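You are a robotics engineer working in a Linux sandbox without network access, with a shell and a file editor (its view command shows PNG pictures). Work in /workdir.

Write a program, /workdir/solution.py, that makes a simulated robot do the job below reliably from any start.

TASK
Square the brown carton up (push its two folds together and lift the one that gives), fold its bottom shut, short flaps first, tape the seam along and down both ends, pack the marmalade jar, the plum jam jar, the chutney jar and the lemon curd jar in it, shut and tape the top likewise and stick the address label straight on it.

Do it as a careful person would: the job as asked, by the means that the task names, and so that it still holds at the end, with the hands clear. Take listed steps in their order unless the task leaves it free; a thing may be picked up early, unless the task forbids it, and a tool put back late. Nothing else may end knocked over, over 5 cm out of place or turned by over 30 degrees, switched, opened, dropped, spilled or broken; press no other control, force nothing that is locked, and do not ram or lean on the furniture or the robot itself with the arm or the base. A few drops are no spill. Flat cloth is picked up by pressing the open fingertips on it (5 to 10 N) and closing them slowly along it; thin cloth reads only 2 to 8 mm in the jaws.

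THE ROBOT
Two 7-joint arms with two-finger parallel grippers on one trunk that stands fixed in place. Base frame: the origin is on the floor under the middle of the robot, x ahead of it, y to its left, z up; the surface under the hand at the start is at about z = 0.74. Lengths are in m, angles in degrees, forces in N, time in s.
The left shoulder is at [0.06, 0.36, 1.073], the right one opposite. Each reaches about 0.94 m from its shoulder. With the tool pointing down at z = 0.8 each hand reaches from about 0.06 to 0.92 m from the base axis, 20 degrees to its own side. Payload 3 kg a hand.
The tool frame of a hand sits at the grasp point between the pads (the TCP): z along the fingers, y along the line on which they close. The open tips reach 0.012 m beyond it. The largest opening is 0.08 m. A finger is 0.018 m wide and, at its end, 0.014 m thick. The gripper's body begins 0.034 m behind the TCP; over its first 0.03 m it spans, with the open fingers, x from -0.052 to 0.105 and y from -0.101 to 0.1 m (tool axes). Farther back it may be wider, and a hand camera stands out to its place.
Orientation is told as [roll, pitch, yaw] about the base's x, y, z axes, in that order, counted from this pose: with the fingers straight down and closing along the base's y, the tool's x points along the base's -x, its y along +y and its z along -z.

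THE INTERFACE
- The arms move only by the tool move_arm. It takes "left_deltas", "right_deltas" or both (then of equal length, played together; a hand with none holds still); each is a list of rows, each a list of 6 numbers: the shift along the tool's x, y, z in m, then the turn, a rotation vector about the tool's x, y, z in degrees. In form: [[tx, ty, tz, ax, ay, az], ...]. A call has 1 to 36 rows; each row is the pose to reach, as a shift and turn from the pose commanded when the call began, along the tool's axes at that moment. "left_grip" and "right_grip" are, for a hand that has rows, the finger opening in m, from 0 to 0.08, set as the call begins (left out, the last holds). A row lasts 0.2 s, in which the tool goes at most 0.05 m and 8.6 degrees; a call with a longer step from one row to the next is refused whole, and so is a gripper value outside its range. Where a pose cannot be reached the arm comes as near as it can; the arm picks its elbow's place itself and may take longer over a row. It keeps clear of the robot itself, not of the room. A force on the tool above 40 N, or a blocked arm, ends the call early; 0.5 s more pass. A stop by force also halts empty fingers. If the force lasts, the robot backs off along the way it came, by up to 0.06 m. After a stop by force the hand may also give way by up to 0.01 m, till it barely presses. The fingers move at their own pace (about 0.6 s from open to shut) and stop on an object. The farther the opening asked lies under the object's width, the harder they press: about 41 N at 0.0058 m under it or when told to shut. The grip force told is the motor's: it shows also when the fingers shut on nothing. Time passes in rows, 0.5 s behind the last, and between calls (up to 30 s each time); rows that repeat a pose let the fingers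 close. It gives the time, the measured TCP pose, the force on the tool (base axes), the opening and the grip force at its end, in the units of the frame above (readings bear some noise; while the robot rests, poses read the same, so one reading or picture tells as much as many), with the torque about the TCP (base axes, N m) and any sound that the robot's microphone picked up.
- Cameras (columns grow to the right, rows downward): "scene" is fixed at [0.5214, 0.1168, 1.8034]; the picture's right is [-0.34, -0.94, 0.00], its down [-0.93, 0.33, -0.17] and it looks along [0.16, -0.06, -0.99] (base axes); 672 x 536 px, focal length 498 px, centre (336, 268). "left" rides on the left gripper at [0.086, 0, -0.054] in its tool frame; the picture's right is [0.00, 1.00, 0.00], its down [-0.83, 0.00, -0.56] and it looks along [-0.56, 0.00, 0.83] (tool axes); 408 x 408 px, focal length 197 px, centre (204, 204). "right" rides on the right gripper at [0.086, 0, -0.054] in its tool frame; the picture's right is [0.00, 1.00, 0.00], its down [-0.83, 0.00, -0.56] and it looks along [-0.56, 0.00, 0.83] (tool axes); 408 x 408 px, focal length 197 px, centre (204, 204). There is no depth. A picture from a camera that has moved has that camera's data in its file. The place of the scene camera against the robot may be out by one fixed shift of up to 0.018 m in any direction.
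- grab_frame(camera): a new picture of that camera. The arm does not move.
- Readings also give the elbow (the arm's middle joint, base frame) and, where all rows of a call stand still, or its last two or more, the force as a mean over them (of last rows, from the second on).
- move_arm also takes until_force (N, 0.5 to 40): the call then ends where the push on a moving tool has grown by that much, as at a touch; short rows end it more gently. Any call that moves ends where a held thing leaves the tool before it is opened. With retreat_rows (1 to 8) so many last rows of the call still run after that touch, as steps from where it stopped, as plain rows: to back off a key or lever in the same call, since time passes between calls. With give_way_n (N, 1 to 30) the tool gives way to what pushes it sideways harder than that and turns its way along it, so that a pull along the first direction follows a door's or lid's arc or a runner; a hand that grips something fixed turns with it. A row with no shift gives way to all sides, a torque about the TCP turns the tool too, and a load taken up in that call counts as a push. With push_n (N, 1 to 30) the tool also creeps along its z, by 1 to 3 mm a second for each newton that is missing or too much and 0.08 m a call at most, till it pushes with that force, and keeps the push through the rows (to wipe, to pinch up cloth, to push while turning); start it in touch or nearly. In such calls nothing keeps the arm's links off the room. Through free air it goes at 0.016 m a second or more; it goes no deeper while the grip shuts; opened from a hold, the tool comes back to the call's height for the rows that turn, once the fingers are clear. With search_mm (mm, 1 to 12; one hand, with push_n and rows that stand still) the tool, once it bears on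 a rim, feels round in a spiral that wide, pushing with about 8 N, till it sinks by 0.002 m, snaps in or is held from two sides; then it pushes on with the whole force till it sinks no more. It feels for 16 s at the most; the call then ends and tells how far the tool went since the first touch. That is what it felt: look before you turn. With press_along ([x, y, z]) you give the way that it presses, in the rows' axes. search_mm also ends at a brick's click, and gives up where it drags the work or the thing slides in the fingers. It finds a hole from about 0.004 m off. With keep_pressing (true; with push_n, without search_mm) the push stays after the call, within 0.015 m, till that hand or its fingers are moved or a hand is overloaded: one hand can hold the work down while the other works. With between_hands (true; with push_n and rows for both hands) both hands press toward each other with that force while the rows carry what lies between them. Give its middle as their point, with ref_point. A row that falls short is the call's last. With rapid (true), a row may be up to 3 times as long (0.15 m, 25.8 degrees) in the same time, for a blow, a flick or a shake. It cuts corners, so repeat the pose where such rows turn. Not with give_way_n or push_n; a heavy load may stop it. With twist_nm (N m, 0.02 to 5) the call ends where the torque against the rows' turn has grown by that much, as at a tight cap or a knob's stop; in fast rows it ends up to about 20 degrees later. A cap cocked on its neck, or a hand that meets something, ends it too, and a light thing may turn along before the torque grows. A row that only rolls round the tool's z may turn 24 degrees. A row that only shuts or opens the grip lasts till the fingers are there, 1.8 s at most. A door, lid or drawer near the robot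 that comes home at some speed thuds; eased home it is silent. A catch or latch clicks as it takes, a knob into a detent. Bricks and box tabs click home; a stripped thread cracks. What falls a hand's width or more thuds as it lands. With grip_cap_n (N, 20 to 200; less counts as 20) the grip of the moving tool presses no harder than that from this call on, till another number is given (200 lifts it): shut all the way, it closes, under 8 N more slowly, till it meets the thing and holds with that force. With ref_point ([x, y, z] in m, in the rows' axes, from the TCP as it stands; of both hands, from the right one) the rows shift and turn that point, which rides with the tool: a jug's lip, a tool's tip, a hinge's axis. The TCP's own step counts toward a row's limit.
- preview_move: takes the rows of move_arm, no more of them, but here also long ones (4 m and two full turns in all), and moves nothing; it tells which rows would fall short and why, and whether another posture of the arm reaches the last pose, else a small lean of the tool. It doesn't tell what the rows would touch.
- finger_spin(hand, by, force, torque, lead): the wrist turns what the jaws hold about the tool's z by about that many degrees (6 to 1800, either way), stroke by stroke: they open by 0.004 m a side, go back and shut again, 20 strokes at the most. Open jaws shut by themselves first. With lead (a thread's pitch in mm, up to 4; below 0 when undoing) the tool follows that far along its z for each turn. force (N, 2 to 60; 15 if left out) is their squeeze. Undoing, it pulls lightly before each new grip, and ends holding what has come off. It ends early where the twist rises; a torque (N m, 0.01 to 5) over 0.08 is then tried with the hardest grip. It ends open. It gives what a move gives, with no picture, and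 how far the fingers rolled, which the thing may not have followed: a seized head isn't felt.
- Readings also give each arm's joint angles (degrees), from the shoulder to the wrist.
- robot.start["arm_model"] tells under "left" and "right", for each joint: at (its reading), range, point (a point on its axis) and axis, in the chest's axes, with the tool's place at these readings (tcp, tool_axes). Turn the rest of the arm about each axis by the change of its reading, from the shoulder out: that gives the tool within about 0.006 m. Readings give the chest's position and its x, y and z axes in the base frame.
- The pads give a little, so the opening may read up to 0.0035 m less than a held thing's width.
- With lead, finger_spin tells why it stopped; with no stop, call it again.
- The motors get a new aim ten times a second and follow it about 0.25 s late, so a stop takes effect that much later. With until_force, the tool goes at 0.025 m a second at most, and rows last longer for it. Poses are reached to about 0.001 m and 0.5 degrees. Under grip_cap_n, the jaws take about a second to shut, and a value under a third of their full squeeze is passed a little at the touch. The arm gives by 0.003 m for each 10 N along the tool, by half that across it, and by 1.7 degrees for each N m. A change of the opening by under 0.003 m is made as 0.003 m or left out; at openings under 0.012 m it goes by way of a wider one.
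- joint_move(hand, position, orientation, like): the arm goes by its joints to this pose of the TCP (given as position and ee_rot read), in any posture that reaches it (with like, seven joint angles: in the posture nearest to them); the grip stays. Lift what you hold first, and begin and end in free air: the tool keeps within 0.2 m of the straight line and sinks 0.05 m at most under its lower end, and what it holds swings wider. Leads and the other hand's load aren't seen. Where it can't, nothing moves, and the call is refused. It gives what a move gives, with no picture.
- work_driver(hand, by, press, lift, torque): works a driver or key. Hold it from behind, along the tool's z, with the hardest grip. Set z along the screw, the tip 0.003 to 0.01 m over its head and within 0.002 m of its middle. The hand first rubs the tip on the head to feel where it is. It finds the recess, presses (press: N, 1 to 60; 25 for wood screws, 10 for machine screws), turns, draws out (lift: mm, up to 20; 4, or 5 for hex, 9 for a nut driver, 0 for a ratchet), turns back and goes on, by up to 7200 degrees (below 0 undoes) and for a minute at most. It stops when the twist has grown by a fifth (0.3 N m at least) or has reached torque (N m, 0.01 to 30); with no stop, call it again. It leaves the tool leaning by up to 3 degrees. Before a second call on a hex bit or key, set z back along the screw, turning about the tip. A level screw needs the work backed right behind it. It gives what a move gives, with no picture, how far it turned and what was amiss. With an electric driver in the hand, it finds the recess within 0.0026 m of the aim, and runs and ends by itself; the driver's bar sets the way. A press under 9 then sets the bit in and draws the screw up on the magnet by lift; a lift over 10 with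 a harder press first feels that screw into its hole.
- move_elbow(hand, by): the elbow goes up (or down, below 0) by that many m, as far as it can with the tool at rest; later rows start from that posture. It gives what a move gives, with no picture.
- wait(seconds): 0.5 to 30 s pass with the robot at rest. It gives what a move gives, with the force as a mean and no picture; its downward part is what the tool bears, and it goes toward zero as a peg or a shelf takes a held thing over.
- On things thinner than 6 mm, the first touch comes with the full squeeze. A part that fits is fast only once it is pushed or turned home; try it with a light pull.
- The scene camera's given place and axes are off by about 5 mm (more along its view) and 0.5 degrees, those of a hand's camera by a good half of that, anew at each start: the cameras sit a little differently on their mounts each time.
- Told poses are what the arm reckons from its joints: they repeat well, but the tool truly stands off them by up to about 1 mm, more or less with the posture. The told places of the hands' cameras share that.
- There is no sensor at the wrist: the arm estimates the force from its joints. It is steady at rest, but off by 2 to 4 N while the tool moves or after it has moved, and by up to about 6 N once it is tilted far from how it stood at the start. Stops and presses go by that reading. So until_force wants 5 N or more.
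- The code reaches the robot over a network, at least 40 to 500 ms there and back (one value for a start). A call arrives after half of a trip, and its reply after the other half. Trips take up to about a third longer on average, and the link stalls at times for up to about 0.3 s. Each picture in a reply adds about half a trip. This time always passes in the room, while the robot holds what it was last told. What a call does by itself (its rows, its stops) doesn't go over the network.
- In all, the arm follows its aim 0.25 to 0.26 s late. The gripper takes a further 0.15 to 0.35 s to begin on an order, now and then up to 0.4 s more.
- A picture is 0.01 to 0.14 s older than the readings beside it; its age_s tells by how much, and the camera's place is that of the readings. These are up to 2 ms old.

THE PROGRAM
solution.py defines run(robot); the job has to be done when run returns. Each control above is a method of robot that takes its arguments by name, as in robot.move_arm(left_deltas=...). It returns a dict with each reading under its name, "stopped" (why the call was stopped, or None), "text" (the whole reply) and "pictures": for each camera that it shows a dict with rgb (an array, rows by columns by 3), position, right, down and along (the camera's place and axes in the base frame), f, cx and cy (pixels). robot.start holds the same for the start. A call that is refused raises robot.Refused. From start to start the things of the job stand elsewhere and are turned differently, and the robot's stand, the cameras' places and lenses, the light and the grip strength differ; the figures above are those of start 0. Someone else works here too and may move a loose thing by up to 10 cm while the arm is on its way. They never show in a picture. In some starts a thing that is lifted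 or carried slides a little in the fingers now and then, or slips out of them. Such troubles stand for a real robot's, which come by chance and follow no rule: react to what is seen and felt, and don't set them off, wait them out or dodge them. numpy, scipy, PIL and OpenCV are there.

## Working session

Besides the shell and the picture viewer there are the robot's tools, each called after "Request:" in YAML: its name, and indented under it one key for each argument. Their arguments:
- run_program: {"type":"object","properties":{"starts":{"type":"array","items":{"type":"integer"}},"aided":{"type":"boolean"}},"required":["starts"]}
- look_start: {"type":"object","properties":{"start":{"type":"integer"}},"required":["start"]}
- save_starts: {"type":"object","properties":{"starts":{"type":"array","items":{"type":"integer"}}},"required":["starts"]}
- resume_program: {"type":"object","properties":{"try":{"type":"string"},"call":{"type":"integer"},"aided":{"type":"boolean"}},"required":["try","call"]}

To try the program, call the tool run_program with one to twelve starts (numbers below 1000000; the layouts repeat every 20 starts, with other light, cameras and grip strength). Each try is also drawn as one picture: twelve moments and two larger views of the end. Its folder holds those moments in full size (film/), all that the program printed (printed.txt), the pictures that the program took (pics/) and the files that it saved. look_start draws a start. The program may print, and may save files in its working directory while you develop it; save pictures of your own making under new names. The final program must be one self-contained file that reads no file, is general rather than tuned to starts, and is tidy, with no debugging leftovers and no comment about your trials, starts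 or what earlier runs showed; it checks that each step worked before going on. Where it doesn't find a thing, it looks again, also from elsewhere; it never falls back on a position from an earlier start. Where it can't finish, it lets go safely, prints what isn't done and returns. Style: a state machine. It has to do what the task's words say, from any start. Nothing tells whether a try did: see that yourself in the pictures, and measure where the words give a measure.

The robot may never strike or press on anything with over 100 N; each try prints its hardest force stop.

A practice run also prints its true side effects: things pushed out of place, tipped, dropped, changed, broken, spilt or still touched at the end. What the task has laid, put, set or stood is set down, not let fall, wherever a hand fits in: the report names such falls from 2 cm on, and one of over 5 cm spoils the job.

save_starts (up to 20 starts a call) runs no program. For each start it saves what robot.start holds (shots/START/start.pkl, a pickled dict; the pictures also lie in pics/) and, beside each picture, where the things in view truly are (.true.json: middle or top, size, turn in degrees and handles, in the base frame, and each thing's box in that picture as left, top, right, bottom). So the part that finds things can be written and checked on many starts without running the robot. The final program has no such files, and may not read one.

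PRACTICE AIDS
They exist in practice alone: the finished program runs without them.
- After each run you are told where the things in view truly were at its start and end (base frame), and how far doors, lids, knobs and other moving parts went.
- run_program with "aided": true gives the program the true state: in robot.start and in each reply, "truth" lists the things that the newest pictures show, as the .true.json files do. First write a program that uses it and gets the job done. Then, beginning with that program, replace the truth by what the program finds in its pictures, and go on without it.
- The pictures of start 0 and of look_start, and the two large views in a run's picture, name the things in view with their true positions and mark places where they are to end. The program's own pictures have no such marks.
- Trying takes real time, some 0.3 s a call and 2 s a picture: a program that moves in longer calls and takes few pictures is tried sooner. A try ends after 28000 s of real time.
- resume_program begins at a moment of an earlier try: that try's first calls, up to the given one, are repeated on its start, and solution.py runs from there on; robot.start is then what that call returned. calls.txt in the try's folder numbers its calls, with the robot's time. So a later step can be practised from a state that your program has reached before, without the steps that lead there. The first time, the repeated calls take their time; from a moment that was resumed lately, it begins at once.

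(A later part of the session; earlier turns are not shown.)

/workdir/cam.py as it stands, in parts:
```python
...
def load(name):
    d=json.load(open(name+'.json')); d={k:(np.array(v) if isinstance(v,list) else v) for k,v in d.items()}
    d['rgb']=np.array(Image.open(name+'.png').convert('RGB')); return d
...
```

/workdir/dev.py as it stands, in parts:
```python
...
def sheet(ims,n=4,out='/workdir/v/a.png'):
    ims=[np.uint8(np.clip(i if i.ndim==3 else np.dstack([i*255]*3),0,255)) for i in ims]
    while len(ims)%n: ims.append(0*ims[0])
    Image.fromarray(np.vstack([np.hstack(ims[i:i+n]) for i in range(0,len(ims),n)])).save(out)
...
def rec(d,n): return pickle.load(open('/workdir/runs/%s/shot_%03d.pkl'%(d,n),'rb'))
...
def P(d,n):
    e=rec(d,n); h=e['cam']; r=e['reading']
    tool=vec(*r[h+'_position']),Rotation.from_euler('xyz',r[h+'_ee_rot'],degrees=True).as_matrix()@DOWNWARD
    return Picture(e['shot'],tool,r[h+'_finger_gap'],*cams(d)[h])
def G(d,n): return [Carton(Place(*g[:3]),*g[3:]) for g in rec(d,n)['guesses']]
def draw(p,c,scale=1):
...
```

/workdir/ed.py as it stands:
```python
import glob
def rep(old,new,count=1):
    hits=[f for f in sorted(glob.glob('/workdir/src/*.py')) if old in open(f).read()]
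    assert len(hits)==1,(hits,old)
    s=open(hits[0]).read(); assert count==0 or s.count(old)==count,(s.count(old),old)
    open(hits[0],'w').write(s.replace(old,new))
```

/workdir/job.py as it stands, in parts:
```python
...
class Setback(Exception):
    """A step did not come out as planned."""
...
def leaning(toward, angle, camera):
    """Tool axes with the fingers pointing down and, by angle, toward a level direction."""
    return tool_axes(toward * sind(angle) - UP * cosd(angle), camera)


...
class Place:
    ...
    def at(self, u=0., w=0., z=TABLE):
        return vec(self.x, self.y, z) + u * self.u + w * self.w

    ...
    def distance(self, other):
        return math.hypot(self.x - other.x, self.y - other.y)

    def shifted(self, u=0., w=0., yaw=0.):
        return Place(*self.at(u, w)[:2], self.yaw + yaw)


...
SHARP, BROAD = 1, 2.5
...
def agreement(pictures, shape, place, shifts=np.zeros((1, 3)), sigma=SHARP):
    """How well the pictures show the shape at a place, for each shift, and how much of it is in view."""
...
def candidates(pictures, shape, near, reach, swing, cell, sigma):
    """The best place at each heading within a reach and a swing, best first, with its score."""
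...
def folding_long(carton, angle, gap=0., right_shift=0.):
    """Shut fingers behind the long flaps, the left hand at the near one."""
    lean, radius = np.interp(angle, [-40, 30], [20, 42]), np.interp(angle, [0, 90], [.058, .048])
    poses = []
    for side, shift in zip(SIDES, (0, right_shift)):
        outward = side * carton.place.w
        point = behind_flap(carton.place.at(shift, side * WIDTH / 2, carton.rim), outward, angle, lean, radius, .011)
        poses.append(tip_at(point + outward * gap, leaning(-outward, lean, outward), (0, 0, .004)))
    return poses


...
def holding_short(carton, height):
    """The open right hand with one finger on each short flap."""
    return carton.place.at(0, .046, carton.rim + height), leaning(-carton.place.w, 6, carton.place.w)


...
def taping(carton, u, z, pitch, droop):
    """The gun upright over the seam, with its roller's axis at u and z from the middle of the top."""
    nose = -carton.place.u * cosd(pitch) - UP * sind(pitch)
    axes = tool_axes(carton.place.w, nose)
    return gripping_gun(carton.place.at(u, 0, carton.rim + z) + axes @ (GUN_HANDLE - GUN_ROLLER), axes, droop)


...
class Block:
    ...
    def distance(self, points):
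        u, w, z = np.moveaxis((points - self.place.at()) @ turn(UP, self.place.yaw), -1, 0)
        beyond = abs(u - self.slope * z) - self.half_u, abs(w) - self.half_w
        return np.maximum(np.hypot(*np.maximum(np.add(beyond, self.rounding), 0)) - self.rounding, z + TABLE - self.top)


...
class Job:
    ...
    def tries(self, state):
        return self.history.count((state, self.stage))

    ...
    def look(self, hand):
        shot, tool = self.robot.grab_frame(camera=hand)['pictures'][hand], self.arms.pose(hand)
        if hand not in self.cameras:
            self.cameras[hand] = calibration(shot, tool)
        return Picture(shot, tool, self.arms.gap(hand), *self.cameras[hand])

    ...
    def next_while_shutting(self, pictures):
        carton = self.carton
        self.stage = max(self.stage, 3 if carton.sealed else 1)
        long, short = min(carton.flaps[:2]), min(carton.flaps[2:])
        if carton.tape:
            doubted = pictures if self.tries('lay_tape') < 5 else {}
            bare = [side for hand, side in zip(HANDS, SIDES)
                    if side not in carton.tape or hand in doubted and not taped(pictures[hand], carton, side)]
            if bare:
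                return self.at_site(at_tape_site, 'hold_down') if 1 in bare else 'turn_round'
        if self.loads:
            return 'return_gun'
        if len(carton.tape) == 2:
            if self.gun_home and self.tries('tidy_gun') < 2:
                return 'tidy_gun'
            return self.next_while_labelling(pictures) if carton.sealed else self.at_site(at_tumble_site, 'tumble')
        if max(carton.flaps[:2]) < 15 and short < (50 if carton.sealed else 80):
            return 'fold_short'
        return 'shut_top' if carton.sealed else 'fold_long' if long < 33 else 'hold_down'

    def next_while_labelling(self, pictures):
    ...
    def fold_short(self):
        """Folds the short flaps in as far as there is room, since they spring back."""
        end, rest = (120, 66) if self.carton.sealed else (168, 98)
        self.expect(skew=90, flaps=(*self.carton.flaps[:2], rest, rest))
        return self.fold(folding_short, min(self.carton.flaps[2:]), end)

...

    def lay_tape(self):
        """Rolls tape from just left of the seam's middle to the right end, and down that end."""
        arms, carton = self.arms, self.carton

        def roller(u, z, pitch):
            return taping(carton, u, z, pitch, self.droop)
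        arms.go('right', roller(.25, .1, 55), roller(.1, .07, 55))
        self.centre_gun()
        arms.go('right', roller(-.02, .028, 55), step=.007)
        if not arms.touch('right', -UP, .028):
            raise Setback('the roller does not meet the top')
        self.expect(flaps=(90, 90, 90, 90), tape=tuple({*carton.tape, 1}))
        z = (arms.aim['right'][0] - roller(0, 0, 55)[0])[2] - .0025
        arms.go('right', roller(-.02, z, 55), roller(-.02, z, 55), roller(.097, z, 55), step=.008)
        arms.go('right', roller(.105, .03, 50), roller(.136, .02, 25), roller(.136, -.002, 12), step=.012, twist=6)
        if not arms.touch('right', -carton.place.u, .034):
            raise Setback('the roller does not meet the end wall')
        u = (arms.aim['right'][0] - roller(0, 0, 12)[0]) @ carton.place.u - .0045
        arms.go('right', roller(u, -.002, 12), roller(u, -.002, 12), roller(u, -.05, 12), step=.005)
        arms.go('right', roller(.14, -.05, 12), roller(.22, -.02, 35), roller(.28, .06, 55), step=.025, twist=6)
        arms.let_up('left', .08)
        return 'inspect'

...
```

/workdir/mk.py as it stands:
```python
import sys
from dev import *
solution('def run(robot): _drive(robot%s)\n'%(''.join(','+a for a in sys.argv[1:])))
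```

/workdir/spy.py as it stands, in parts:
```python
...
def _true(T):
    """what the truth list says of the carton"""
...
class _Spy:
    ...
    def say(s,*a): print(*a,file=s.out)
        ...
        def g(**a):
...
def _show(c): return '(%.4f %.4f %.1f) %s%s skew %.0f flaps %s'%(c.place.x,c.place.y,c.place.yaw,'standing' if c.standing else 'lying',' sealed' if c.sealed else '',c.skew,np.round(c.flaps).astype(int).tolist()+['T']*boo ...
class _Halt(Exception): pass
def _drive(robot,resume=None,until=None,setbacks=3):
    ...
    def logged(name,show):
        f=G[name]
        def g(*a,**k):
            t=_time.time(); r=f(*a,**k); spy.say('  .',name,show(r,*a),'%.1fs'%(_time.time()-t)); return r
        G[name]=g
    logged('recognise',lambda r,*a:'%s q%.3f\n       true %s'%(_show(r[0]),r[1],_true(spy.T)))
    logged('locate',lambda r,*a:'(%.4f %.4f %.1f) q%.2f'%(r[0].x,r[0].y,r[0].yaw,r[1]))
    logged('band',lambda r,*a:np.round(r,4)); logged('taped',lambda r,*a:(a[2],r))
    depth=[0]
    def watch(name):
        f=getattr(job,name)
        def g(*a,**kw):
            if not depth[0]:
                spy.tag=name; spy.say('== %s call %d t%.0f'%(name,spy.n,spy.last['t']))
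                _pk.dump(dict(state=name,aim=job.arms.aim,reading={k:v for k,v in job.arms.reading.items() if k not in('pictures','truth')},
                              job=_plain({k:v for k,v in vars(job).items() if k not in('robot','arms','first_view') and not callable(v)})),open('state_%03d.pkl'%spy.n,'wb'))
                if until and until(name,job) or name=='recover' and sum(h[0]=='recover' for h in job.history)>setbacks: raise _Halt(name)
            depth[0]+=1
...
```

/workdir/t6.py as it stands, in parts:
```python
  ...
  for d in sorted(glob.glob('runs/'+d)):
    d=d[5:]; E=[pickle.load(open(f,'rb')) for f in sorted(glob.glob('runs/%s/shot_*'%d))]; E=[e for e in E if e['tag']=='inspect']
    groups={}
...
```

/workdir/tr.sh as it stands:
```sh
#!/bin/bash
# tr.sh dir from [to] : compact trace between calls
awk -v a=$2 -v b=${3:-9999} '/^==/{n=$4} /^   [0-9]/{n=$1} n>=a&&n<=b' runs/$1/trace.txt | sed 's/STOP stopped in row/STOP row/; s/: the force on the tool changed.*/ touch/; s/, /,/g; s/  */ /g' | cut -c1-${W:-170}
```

```bash
cd /workdir; python3 - <<'EOF'
from ed import rep
rep("leaning(-carton.place.w, 6, carton.place.w)","leaning(-carton.place.w, 17, carton.place.w)")
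rep("np.interp(angle, [-40, 30], [20, 42])","np.interp(angle, [-40, 30], [30, 42])")
rep("        long, short = min(carton.flaps[:2]), min(carton.flaps[2:])\n        if carton.tape:","        if carton.tape:")
rep('''        if max(carton.flaps[:2]) < 15 and short < (50 if carton.sealed else 80):
            return 'fold_short'
        return 'shut_top' if carton.sealed else 'fold_long' if long < 33 else 'hold_down'
''','''        long, short = carton.flaps[:2], carton.flaps[2:]
        if max(long) < 15 and np.mean(short) < (48 if carton.sealed else 80) and self.tries('fold_short') < 3:
            return 'fold_short'
        return 'shut_top' if carton.sealed else 'fold_long' if min(long) < 33 else 'hold_down'
''')
rep("(120, 66) if self.carton.sealed","(120, 54) if self.carton.sealed")
rep('''    def lay_tape(self):
        """Rolls tape from just left of the seam's middle to the right end, and down that end."""
        arms, carton = self.arms, self.carton

        def roller(u, z, pitch):
            return taping(carton, u, z, pitch, self.droop)
''','''    def held_carton(self):
        """The carton as the left camera sees it from close by, while that hand holds it shut."""
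        shut, picture = replace(self.carton, flaps=(90, 90, 90, 90)), self.look('left')
        score, place = candidates([picture], shut.shape, shut.place, .024, 6, .0015, BROAD)[0]
        if score < .0 * agreement([picture], shut.shape, place)[1]:
            raise Setback('the carton is not under the left hand')
        return replace(self.carton, place=place)

    def lay_tape(self):
        """Rolls tape from just left of the seam's middle to the right end, and down that end."""
        arms = self.arms
        carton = self.carton = self.held_carton()

        def roller(u, z, pitch):
            return taping(carton, u, z, pitch, self.droop)
''')
EOF
python3 - <<'EOF'
from dev import *
import time
for d in ('056_start5','057_start5','057_start3','057_start11','057_start6','058_start3'):
    last=0
    for f in sorted(glob.glob('runs/%s/shot_*'%d)):
        e=pickle.load(open(f,'rb'))
        if e['tag']!='lay_tape' or e['n']<last+9: continue
        last=e['n']; g=G(d,e['n'])[-1]; p=P(d,e['n']); shut=replace(g,flaps=(90,)*4,tape=())
        T=e['truth']; t0=time.time()
        s,pl=candidates([p],shut.shape,shut.place.shifted(.004,.009,2),.024,6,.0015,BROAD)[0]
        a=pl.at()-g.place.at(); n=agreement([p],shut.shape,pl)[1]
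        s2,p2=candidates([p],shut.shape,shut.place.shifted(.03,.06,2),.024,6,.0015,BROAD)[0]
        print(d,e['n'],'du %.4f dw %.4f dyaw %.1f q %.3f  wrong q %.3f'%(a@g.place.u,a@g.place.w,pl.yaw-g.place.yaw,s/n,s2/agreement([p],shut.shape,p2)[1]),'%.1fs'%(time.time()-t0))
EOF
```

```text
056_start5 89 du -0.0009 dw 0.0002 dyaw 1.0 q 0.488  wrong q 0.104 0.3s
056_start5 128 du 0.0003 dw 0.0011 dyaw -0.9 q 0.421  wrong q 0.152 0.3s
056_start5 159 du 0.0001 dw 0.0002 dyaw 0.0 q 0.405  wrong q 0.135 0.3s
056_start5 194 du -0.0000 dw 0.0003 dyaw 0.0 q 0.417  wrong q 0.202 0.3s
057_start5 71 du -0.0014 dw 0.0005 dyaw 0.1 q 0.504  wrong q 0.105 0.2s
057_start3 71 du 0.0003 dw 0.0011 dyaw 2.0 q 0.476  wrong q 0.126 0.3s
057_start11 80 du -0.0010 dw 0.0003 dyaw 1.0 q 0.509  wrong q 0.121 0.3s
057_start6 71 du -0.0014 dw 0.0036 dyaw 1.0 q 0.501  wrong q 0.110 0.3s
058_start3 71 du 0.0003 dw 0.0011 dyaw 1.0 q 0.474  wrong q 0.122 0.3s
058_start3 100 du 0.0002 dw 0.0034 dyaw 2.0 q 0.456  wrong q 0.139 0.2s
```

```bash
cd /workdir; python3 - <<'EOF'
from ed import rep
rep("score < .0 * agreement","score < .26 * agreement")
rep("        return replace(self.carton, place=place)\n","        return replace(self.carton, place=place) if place.distance(shut.place) > .005 else self.carton\n")
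s=open('spy.py').read()
s=s.replace("    depth=[0]\n","    depth=[0]; _hc=job.held_carton\n    def hc(): r=_hc(); spy.say('  . held',_show(r),_true(spy.T).get('top_c')); return r\n    job.held_carton=hc\n")
open('spy.py','w').write(s)
EOF
python3 mk.py setbacks=0 "resume=('060_start3',239)"
```

```text
(no output)
```

Request:
resume_program:
  try: "060_start3"
  call: 239
  aided: true

```text
start 3: the program ran to its end; ended at 760 s after 83 calls; force stops 1, the hardest at 40 N; side effects: parcel label is still touched; picture: runs/061_start3/film.png
truly, at the start (base frame, m): brown carton middle [0.536, -0.194, 0.742], turned -95.0 degrees; marmalade jar middle [0.429, 0.154, 0.771], turned -98.0 degrees; brown carton inside top [0.491, -0.19, 0.818], turned -95.0 degrees; plum jam jar middle [0.434, 0.073, 0.771], turned -89.0 degrees; chutney jar middle [0.511, 0.159, 0.771], turned -80.0 degrees; lemon curd jar middle [0.516, 0.078, 0.771], turned -71.0 degrees; address label middle [0.663, 0.131, 0.815], turned -120.0 degrees; brown carton left top flap middle [0.623, -0.171, 0.748], turned to 0.0 degrees (shut 90.0, open 0.0); brown carton front top flap middle [0.624, -0.202, 0.742], turned to 0.0 degrees (shut 90.0, open 0.0); brown carton left wall middle [0.538, -0.164, 0.748], turned to 2.0 degrees (shut 90.0, open 0.0); brown carton back top flap middle [0.612, -0.351, 0.751], turned to 0.0 degrees (shut 90.0, open 0.0); brown carton left bottom flap middle [0.454, -0.157, 0.748], turned to 0.0 degrees (shut 90.0, open 0.0); brown carton back wall middle [0.523, -0.344, 0.751], turned to 178.0 degrees (shut 90.0, open 0.0); brown carton front bottom flap middle [0.447, -0.187, 0.742], turned to 0.0 degrees (shut 90.0, open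 0.0); carton leaflet middle [0.863, -0.251, 0.873], turned -88.0 degrees; brown carton back bottom flap middle [0.435, -0.336, 0.751], turned to 0.0 degrees (shut 90.0, open 0.0)
truly, at the end (base frame, m): brown carton middle [0.545, -0.257, 0.792], turned -123.0 degrees; address label middle [0.665, 0.131, 0.818], turned -120.0 degrees; label feeder middle [0.687, 0.118, 0.777], turned -120.0 degrees; red tray middle [0.472, 0.116, 0.746], turned -86.0 degrees; brown carton left wall middle [0.539, -0.126, 0.792], turned to 89.0 degrees (shut 90.0, open 0.0); brown carton left top flap middle [0.519, -0.158, 0.839], turned to 90.0 degrees (shut 90.0, open 0.0); red tape gun middle [0.557, -0.562, 0.769], turned 9.0 degrees; orange t-shirt middle [0.559, 0.514, 0.772], its own corners (two of the hem, then the upper outer ends) [[0.471, 0.506, 0.742], [0.544, 0.519, 0.741], [0.604, 0.416, 0.741], [0.5, 0.59, 0.741]], the middle of its top edge [0.646, 0.491, 0.742], 21% lying open; brown carton right top flap middle [0.442, -0.273, 0.839], turned to 90.0 degrees (shut 90.0, open 0.0); brown carton back wall middle [0.416, -0.175, 0.792], turned to 91.0 degrees (shut 90.0, open 0.0); brown carton back top flap middle [0.447, -0.195, 0.843], turned to 90.3 degrees (shut 90.0, open 0.0); brown carton right wall middle [0.422, -0.305, 0.792], turned to 89.0 degrees (shut 90.0, open 0.0); brown carton front top flap middle [0.514, -0.236, 0.843], turned to 90.3 degrees (shut 90.0, open 0.0)
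truly, parts that move: brown carton left top flap turns from 90 (shut) to 0 (open) degrees: 0 at the start, -88 to 118.7 on the way, 90 at the end; brown carton front top flap turns from 90 (shut) to 0 (open) degrees: 0 at the start, -77.4 to 90.3 on the way, 90.3 at the end; brown carton left wall turns from 90 (shut) to 0 (open) degrees: 2 at the start, 2 to 89 on the way, 89 at the end; brown carton back top flap turns from 90 (shut) to 0 (open) degrees: 0 at the start, -84.1 to 90.3 on the way, 90.3 at the end; brown carton left bottom flap turns from 90 (shut) to 0 (open) degrees: 0 at the start, 0 to 89.9 on the way, 89.7 at the end; brown carton back wall turns from 90 (shut) to 0 (open) degrees: 178 at the start, 91 to 178 on the way, 91 at the end; brown carton front bottom flap turns from 90 (shut) to 0 (open) degrees: 0 at the start, 0 to 90.2 on the way, 90.2 at the end; brown carton back bottom flap turns from 90 (shut) to 0 (open) degrees: 0 at the start, 0 to 90.2 on the way, 90.2 at the end
take_label: stopped in row 1 (left hand): the force on the tool passed its limit at 40 N (the readings are from after the stop); the commanded pose is now the measured one
halted at recover call 322
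survey shove square stand fold_short fold_long hold_down take_gun lay_tape turn_round hold_down lay_tape return_gun shove tumble survey stand spread_long spread_short spread_long pack survey pack pack pack fold_short survey shut_top take_gun lay_tape turn_round hold_down lay_tape return_gun take_label recover
```

```bash
cd /workdir; ./tr.sh 061_start3 239 313 | grep -E '==|held|band|taped|recog' | sed 's/standing sealed skew 90//'; W=130 ./tr.sh 061_start3 242 258 | grep '^ [0-9]' | sed 's/ q\[[^]]*\]//g'; ./tr.sh 061_start3 314; tail -22 runs/050_start5/solution.py | cut -c1-220
```

```text
== inspect call 239 t568
 . recognise (0.4794 -0.2134 -119.7)  flaps [-69,-70,51,58] q0.154
== shut_top call 242 t574
== take_gun call 257 t611
== lay_tape call 264 t627
 . held (0.4794 -0.2134 -119.7)  flaps [24,24,90,90] [0.474,-0.215,0.843]
 . band [0.002 0.436] 0.0s
== inspect call 276 t654
 . recognise (0.4744 -0.2144 -122.2)  flaps [90,90,90,90,'T',1] q0.210
== turn_round call 278 t656
== inspect call 285 t683
 . recognise (0.4800 -0.2154 -123.0)  flaps [90,90,90,90,'T',-1] q0.220
 . taped (-1,True) 0.0s
== hold_down call 287 t687
== lay_tape call 292 t697
 . held (0.4800 -0.2154 -123.0)  flaps [90,90,90,90,'T',-1] [0.48,-0.216,0.843]
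 . band [0.002 0.4336] 0.0s
== inspect call 304 t725
 . recognise (0.4814 -0.2136 -123.6)  flaps [90,90,90,90,'T',1,-1] q0.247
 . taped (-1,True) 0.0s
== return_gun call 306 t727
== inspect call 313 t742
 243 t580.5 m L [0.332,-0.129,0.974] F[-0.2,-1.0,0.4] g0.0000 R [0.519,-0.236,0.964] F[-2.5,1.7,-1.0] g0.
 244 t581.9 m L [0.331,-0.13,0.854] F[0.3,0.6,-0.4] g0.0000 R [0.519,-0.236,0.913] F[-1.9,1.4,-0.4] g0.
 245 t583.8 m R [0.521,-0.237,0.829] F[1.6,-0.5,10.0] g0.0800 
 246 t587.2 m L [0.435,-0.189,0.892] F[-2.6,1.3,0.7] g0.0000 
 247 t589.0 m R [0.518,-0.236,0.943] F[-1.5,1.6,0.3] g0.0800 
 248 t590.7 m R [0.604,-0.336,0.852] F[-1.4,1.2,0.8] g0.0000 
 249 t594.3 m R [0.498,-0.276,0.893] F[1.3,1.8,1.1] g0.0000 
 250 t596.2 m L [0.45,-0.198,0.861] F[-3.5,1.5,5.6] g0.0000 R [0.483,-0.266,0.862] F[1.9,2.1,5.8] g0.00
 251 t597.8 m R [0.483,-0.266,0.859] F[-0.2,1.3,11.4] g0.0000 
 252 t599.8 m L [0.414,-0.177,0.954] F[0.0,-1.4,-1.6] g0.0000 
 253 t603.5 m L [0.482,-0.128,0.904] F[0.4,-0.3,0.0] g0.0596 
 254 t605.9 m L [0.515,-0.147,0.867] F[-1.9,-1.5,6.3] g0.0597 
 255 t607.4 m L [0.516,-0.148,0.86] F[-0.7,-1.1,14.0] g0.0592 
 256 t609.2 m R [0.482,-0.267,0.885] F[-1.7,3.8,0.0] g0.0000 
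 257 t610.8 m R [0.422,-0.37,1.006] F[-2.0,3.1,0.4] g0.0000 
 258 t615.5 m R [0.504,-0.59,0.91] F[-0.8,0.8,0.8] g0.0800 
 314 t745.1 m L [0.548,-0.114,1.034] F[-0.1,0.1,0.8] g0.0796 q[1,38,56,88,-32,72,-61] R [0.42,-0.314,1.034] F[0.6,-0.1,0.8] g0.0800 q[6,-30,1,154,1,57,-50] 
 . recognise (0.4810 -0.2146 -123.2) standing sealed skew 90 flaps [90,90,90,90,'T',1,-1] q0.236
 true {'bottom_c': [0.4805,-0.2155,0.746],'bottom': [None,None,90,90],'top_c': [0.4805,-0.216,0.843],'yaw': -123.2,'top': [90,90,90,90],'skew': 89} 0.5s
 . taped (-1,True) 0.0s
 . taped (1,True) 0.0s
 . locate (0.5368 -0.1961 -123.7) q0.05 0.0s
== take_label call 316 t745
 317 t749.9 m L [0.593,0.171,1.031] F[0.0,-1.1,0.2] g0.0796 q[-23,7,44,118,-6,57,-6] R [0.487,-0.55,1.1] F[-0.9,0.6,-0.2] g0.0800 q[-14,-14,-9,130,-3,66,-22] 
 318 t751.8 m L [0.636,0.147,0.981] F[1.2,-0.8,-0.3] g0.0796 q[-20,22,44,110,-19,55,3] 
 . locate (0.6638 0.1304 -30.1) q0.51 0.2s
 320 t757.3 m L [0.594,0.17,0.85] F[0.9,-0.3,-0.3] g0.0396 q[-52,52,62,128,-156,21,15] 
 321 t758.8 m L [0.621,0.156,0.825] F[0.3,0.2,-0.6] g0.0396 q[-46,57,58,121,-156,21,14] 
 322 t760.2 m L [0.617,0.157,0.826] F[-1.1,0.3,-2.2] g0.0072 q[-47,57,58,122,-158,22,14] STOP row 1 (left hand): the force on the tool passed its limit at 40 N (the readi
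 SETBACK stopped in row 1 (left hand): the force on the tool passed its limit at 40 N (the readings are from after the stop); the commanded pose is now the measured one
== recover call 322 t760
import sys
sys.path.insert(0,'/workdir')
from steps import *
def run(robot):
    b=Bot(robot); c=V(.4635,-.2226,.843); u,w=axes(-118); measure(b)
    b.go('left',endhold(c,u,.06),endhold(c,u,.02),grip=.05); b.go('left',endhold(c,u,.001),v=.004); press(b,'left',18,keep_pressing=True)
    halftape3(b,c,u)
    b.go('left',above(b.cmd['left'],.1),(V(.45,0.05,1.06),rpy(0,0,-60)))
    t=tr(b,('right',))['red tape gun']
    g=V(.541,-.527,.769); G=rot(UP,3); R=G@Rot.from_euler('y',-HOLD['beta'],degrees=True).as_matrix()@rpy(); p=g+G@ROLLER-R@HOLD['roller']
    b.go('right',(p+UP*.25,G@rpy()),(p+UP*.04,R))
    b.go('right',(p-UP*.01,R),v=.005,until_force=5); ff(b,'gun down'); print(b.pose('right')[0]-p)
    b.grip('right',.06,4); b.go('right',(p+R@V(0,0,-.08),R),(p+UP*.25,G@rpy()))
    b.go('right',look_pose(c+u*.1-UP*.03,.2,rpy(0,0,62))); brief(tr(b,('right','scene'),'put'))
    b.go('right',(V(.5,-.5,1.06),rpy()))
    getlabel(b,V(.644,.118,.815)-.057*V(cosd(3),sind(3),0),3)
```

```bash
cd /workdir; grep -n -A12 'def getlabel' steps.py | cut -c1-220; tail -8 runs/050_start5/printed.txt | cut -c1-200; tail -18 runs/051_start5/solution.py | cut -c1-220; python3 -c "
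from dev import *
e=rec('061_start3',319); print(e['truth']['label feeder'],e['truth']['address label'])
im=np.array(Image.open(sorted(glob.glob('runs/061_start3/film/*'))[-1]).convert('RGB')); sheet([np.hstack([draw(P('061_start3',319),None)[:400],draw(P('061_start3',315),None)[:400],im])],1)"
```

```text
196:def getlabel(b,e,yaw,t=50):
197-    d=V(cosd(yaw),sind(yaw),0); R=frame(z=d*sind(t)-UP*cosd(t),x=np.cross(UP,d)); z=R[:,2]
198-    p=e+d*.017+UP*.001-.012*z
199-    b.go('left',(p-.06*z+UP*.1,frame(z=d*.4-UP,x=np.cross(UP,d))),(p-.05*z,R),grip=.04); b.go('left',(p,R),v=.012); tr(b,('left',),'l0')
200-    b.grip('left',0,4); ft(b,'left','pinch'); tr(b,('left',),'l1')
201-    b.go('left',(p-.03*z+UP*.02,R),v=.008); ft(b,'left','peel'); tr(b,('left',),'l2')
202-    b.go('left',(p-.08*z+UP*.12,R),v=.02); ft(b,'left','up'); print(tr(b,('left','scene'),'l3').get('address label'))
203-def nearfinger(c,u,a,gap=.06):
204-    w=np.cross(UP,u); r=.045; e=UP*cosd(a)+w*sind(a); n=-w*cosd(a)+UP*sind(a)
205-    p,R=endhold(c-.075*w+r*e+n*.002+w*gap/2,u); return p,R
206-def handover(b,c,u):
207-    w=np.cross(UP,u); Lg=lambda a:long2(c,u,-1,a)
208-    b.go('left',Lg(60),Lg(30),above(Lg(15),.05),v=.025)
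STOP stopped in row 10 (right hand): the force on the tool changed by as mu
gun down R [ 0.3 -0.2 -3.9] [-0.02, 0.34, -0.32] 0.0221 L [-0.9 -0.2 -0.7] 
[0.00130769 0.0005814  0.00054493]
 C[0.529, -0.26, 0.792] yaw-118.0 tilt90 ktf:90 kw:91 ftf:90 ltf:90 lw:89 rtf:90 rw:89
pinch [-2.3, 1.8, 13.7] [-0.2, -0.77, 0.02] gap 0.0039 26.4 q [-15, 34, 42, 128, -130, 45, 46]
peel [-0.6, 0.0, -2.3] [-0.11, -0.16, -0.15] gap 0.0005 27.0 q [-17, 26, 45, 133, -125, 41, 45]
up [-0.2, 0.4, -1.7] [-0.14, 0.03, -0.09] gap 0.0005 27.0 q [-21, -4, 48, 141, -98, 20, 31]
{'name': 'address label', 'centre': [0.569, 0.114, 0.955], 'size': [0.076, 0.114, 0.0], 'yaw': -87.0, 'tilt': 51, 'foot_top_z': [0.912, 0.997]}
from steps import *
def run(robot):
    b=Bot(robot); c=V(.4625,-.2245,.845); u,w=axes(-118)
    def RL(az,t): d=V(cosd(az),sind(az),0); return frame(z=d*sind(t)-UP*cosd(t),x=np.cross(UP,d))
    def st(t,cams=('left','scene')):
        T=tr(b,cams,t); l=T.get('address label'); ff(b,t); brief(T)
        if l: print('   label',np.round(np.array([u,w,UP])@(V(*l['centre'])-c),4),l['yaw'],l['tilt'],l['foot_top_z'])
    m=c+w*.028; far=m+u*.05
    def L(h): return far-u*np.interp(h,[.03,.05,.07,.084],[.102,.095,.084,.073])+UP*h,RL(-118,50)
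    b.go('left',(V(.53,.1,1.05),RL(3,15)),(V(.53,-.05,1.05),RL(-118,15)),L(.12)); b.show('over',q=1)
    Rr=frame(z=-UP*cosd(10)-u*sind(10),x=u); F=lambda a,z,s=0:(m+a*u+s*w+UP*(z+.0135),Rr)
    b.go('right',(V(.45,-.45,1.05),rpy(0,0,62)),F(.12,.1),grip=0); st('a',('right','left'))
    b.go('left',L(.084),L(.07),L(.05),L(.03),v=.006); st('b',('right','left'))
    b.go('right',F(.04,.015)); b.go('right',F(.04,-.01),v=.003,until_force=6); st('c',('right','left'))
    b.grip('left',.012,3); st('d',('left',))
    b.go('left',out(L(.03),-u*.02+UP*.008),out(L(.03),-u*.05+UP*.03),v=.006); st('e',('right','left'))
    b.go('left',out(L(.03),-u*.12+UP*.15))
    b.go('right',F(.04,.06),F(.12,.1)); st('f',('right','scene'))
{'name': 'label feeder', 'centre': [0.686, 0.118, 0.777], 'size': [0.12, 0.118, 0.075], 'yaw': -120.0, 'tilt': 0, 'foot_top_z': [0.74, 0.815]} {'name': 'address label', 'centre': [0.663, 0.131, 0.815], 'size': [0.076, 0.114, 0.0], 'yaw': -120.0, 'tilt': 0, 'foot_top_z': [0.814, 0.816]}
```

View /workdir/v/a.png

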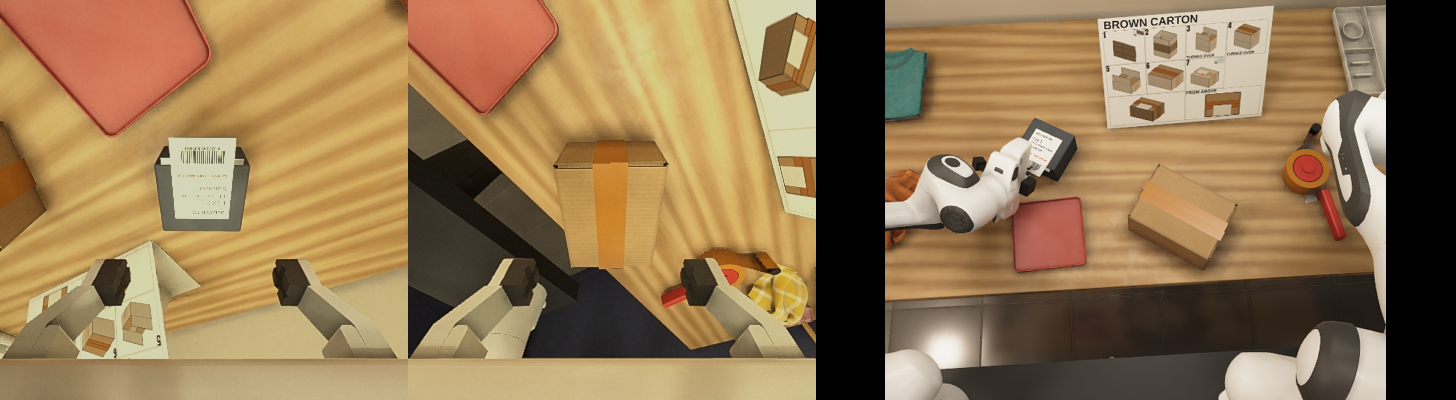

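```bash
cd /workdir && wc -l src/*.py && ls
```

```text
  139 src/a_base.py
  146 src/b_pic.py
  107 src/c_match.py
  164 src/d_things.py
  139 src/e_arms.py
  150 src/f_poses.py
  117 src/g_room.py
  536 src/h_job.py
 1498 total
__pycache__
cam.py
col.py
dev.py
ed.py
exp_pinch.py
job.py
kin.py
layouts.py
lib.py
m.py
maps.py
mk.py
mont.py
pics
runs
shots
solution.py
spy.py
src
start0
steps.py
t1.py
t2.py
t3.py
t4.py
t5.py
t6.py
t7.py
t8.py
tr.sh
v
```

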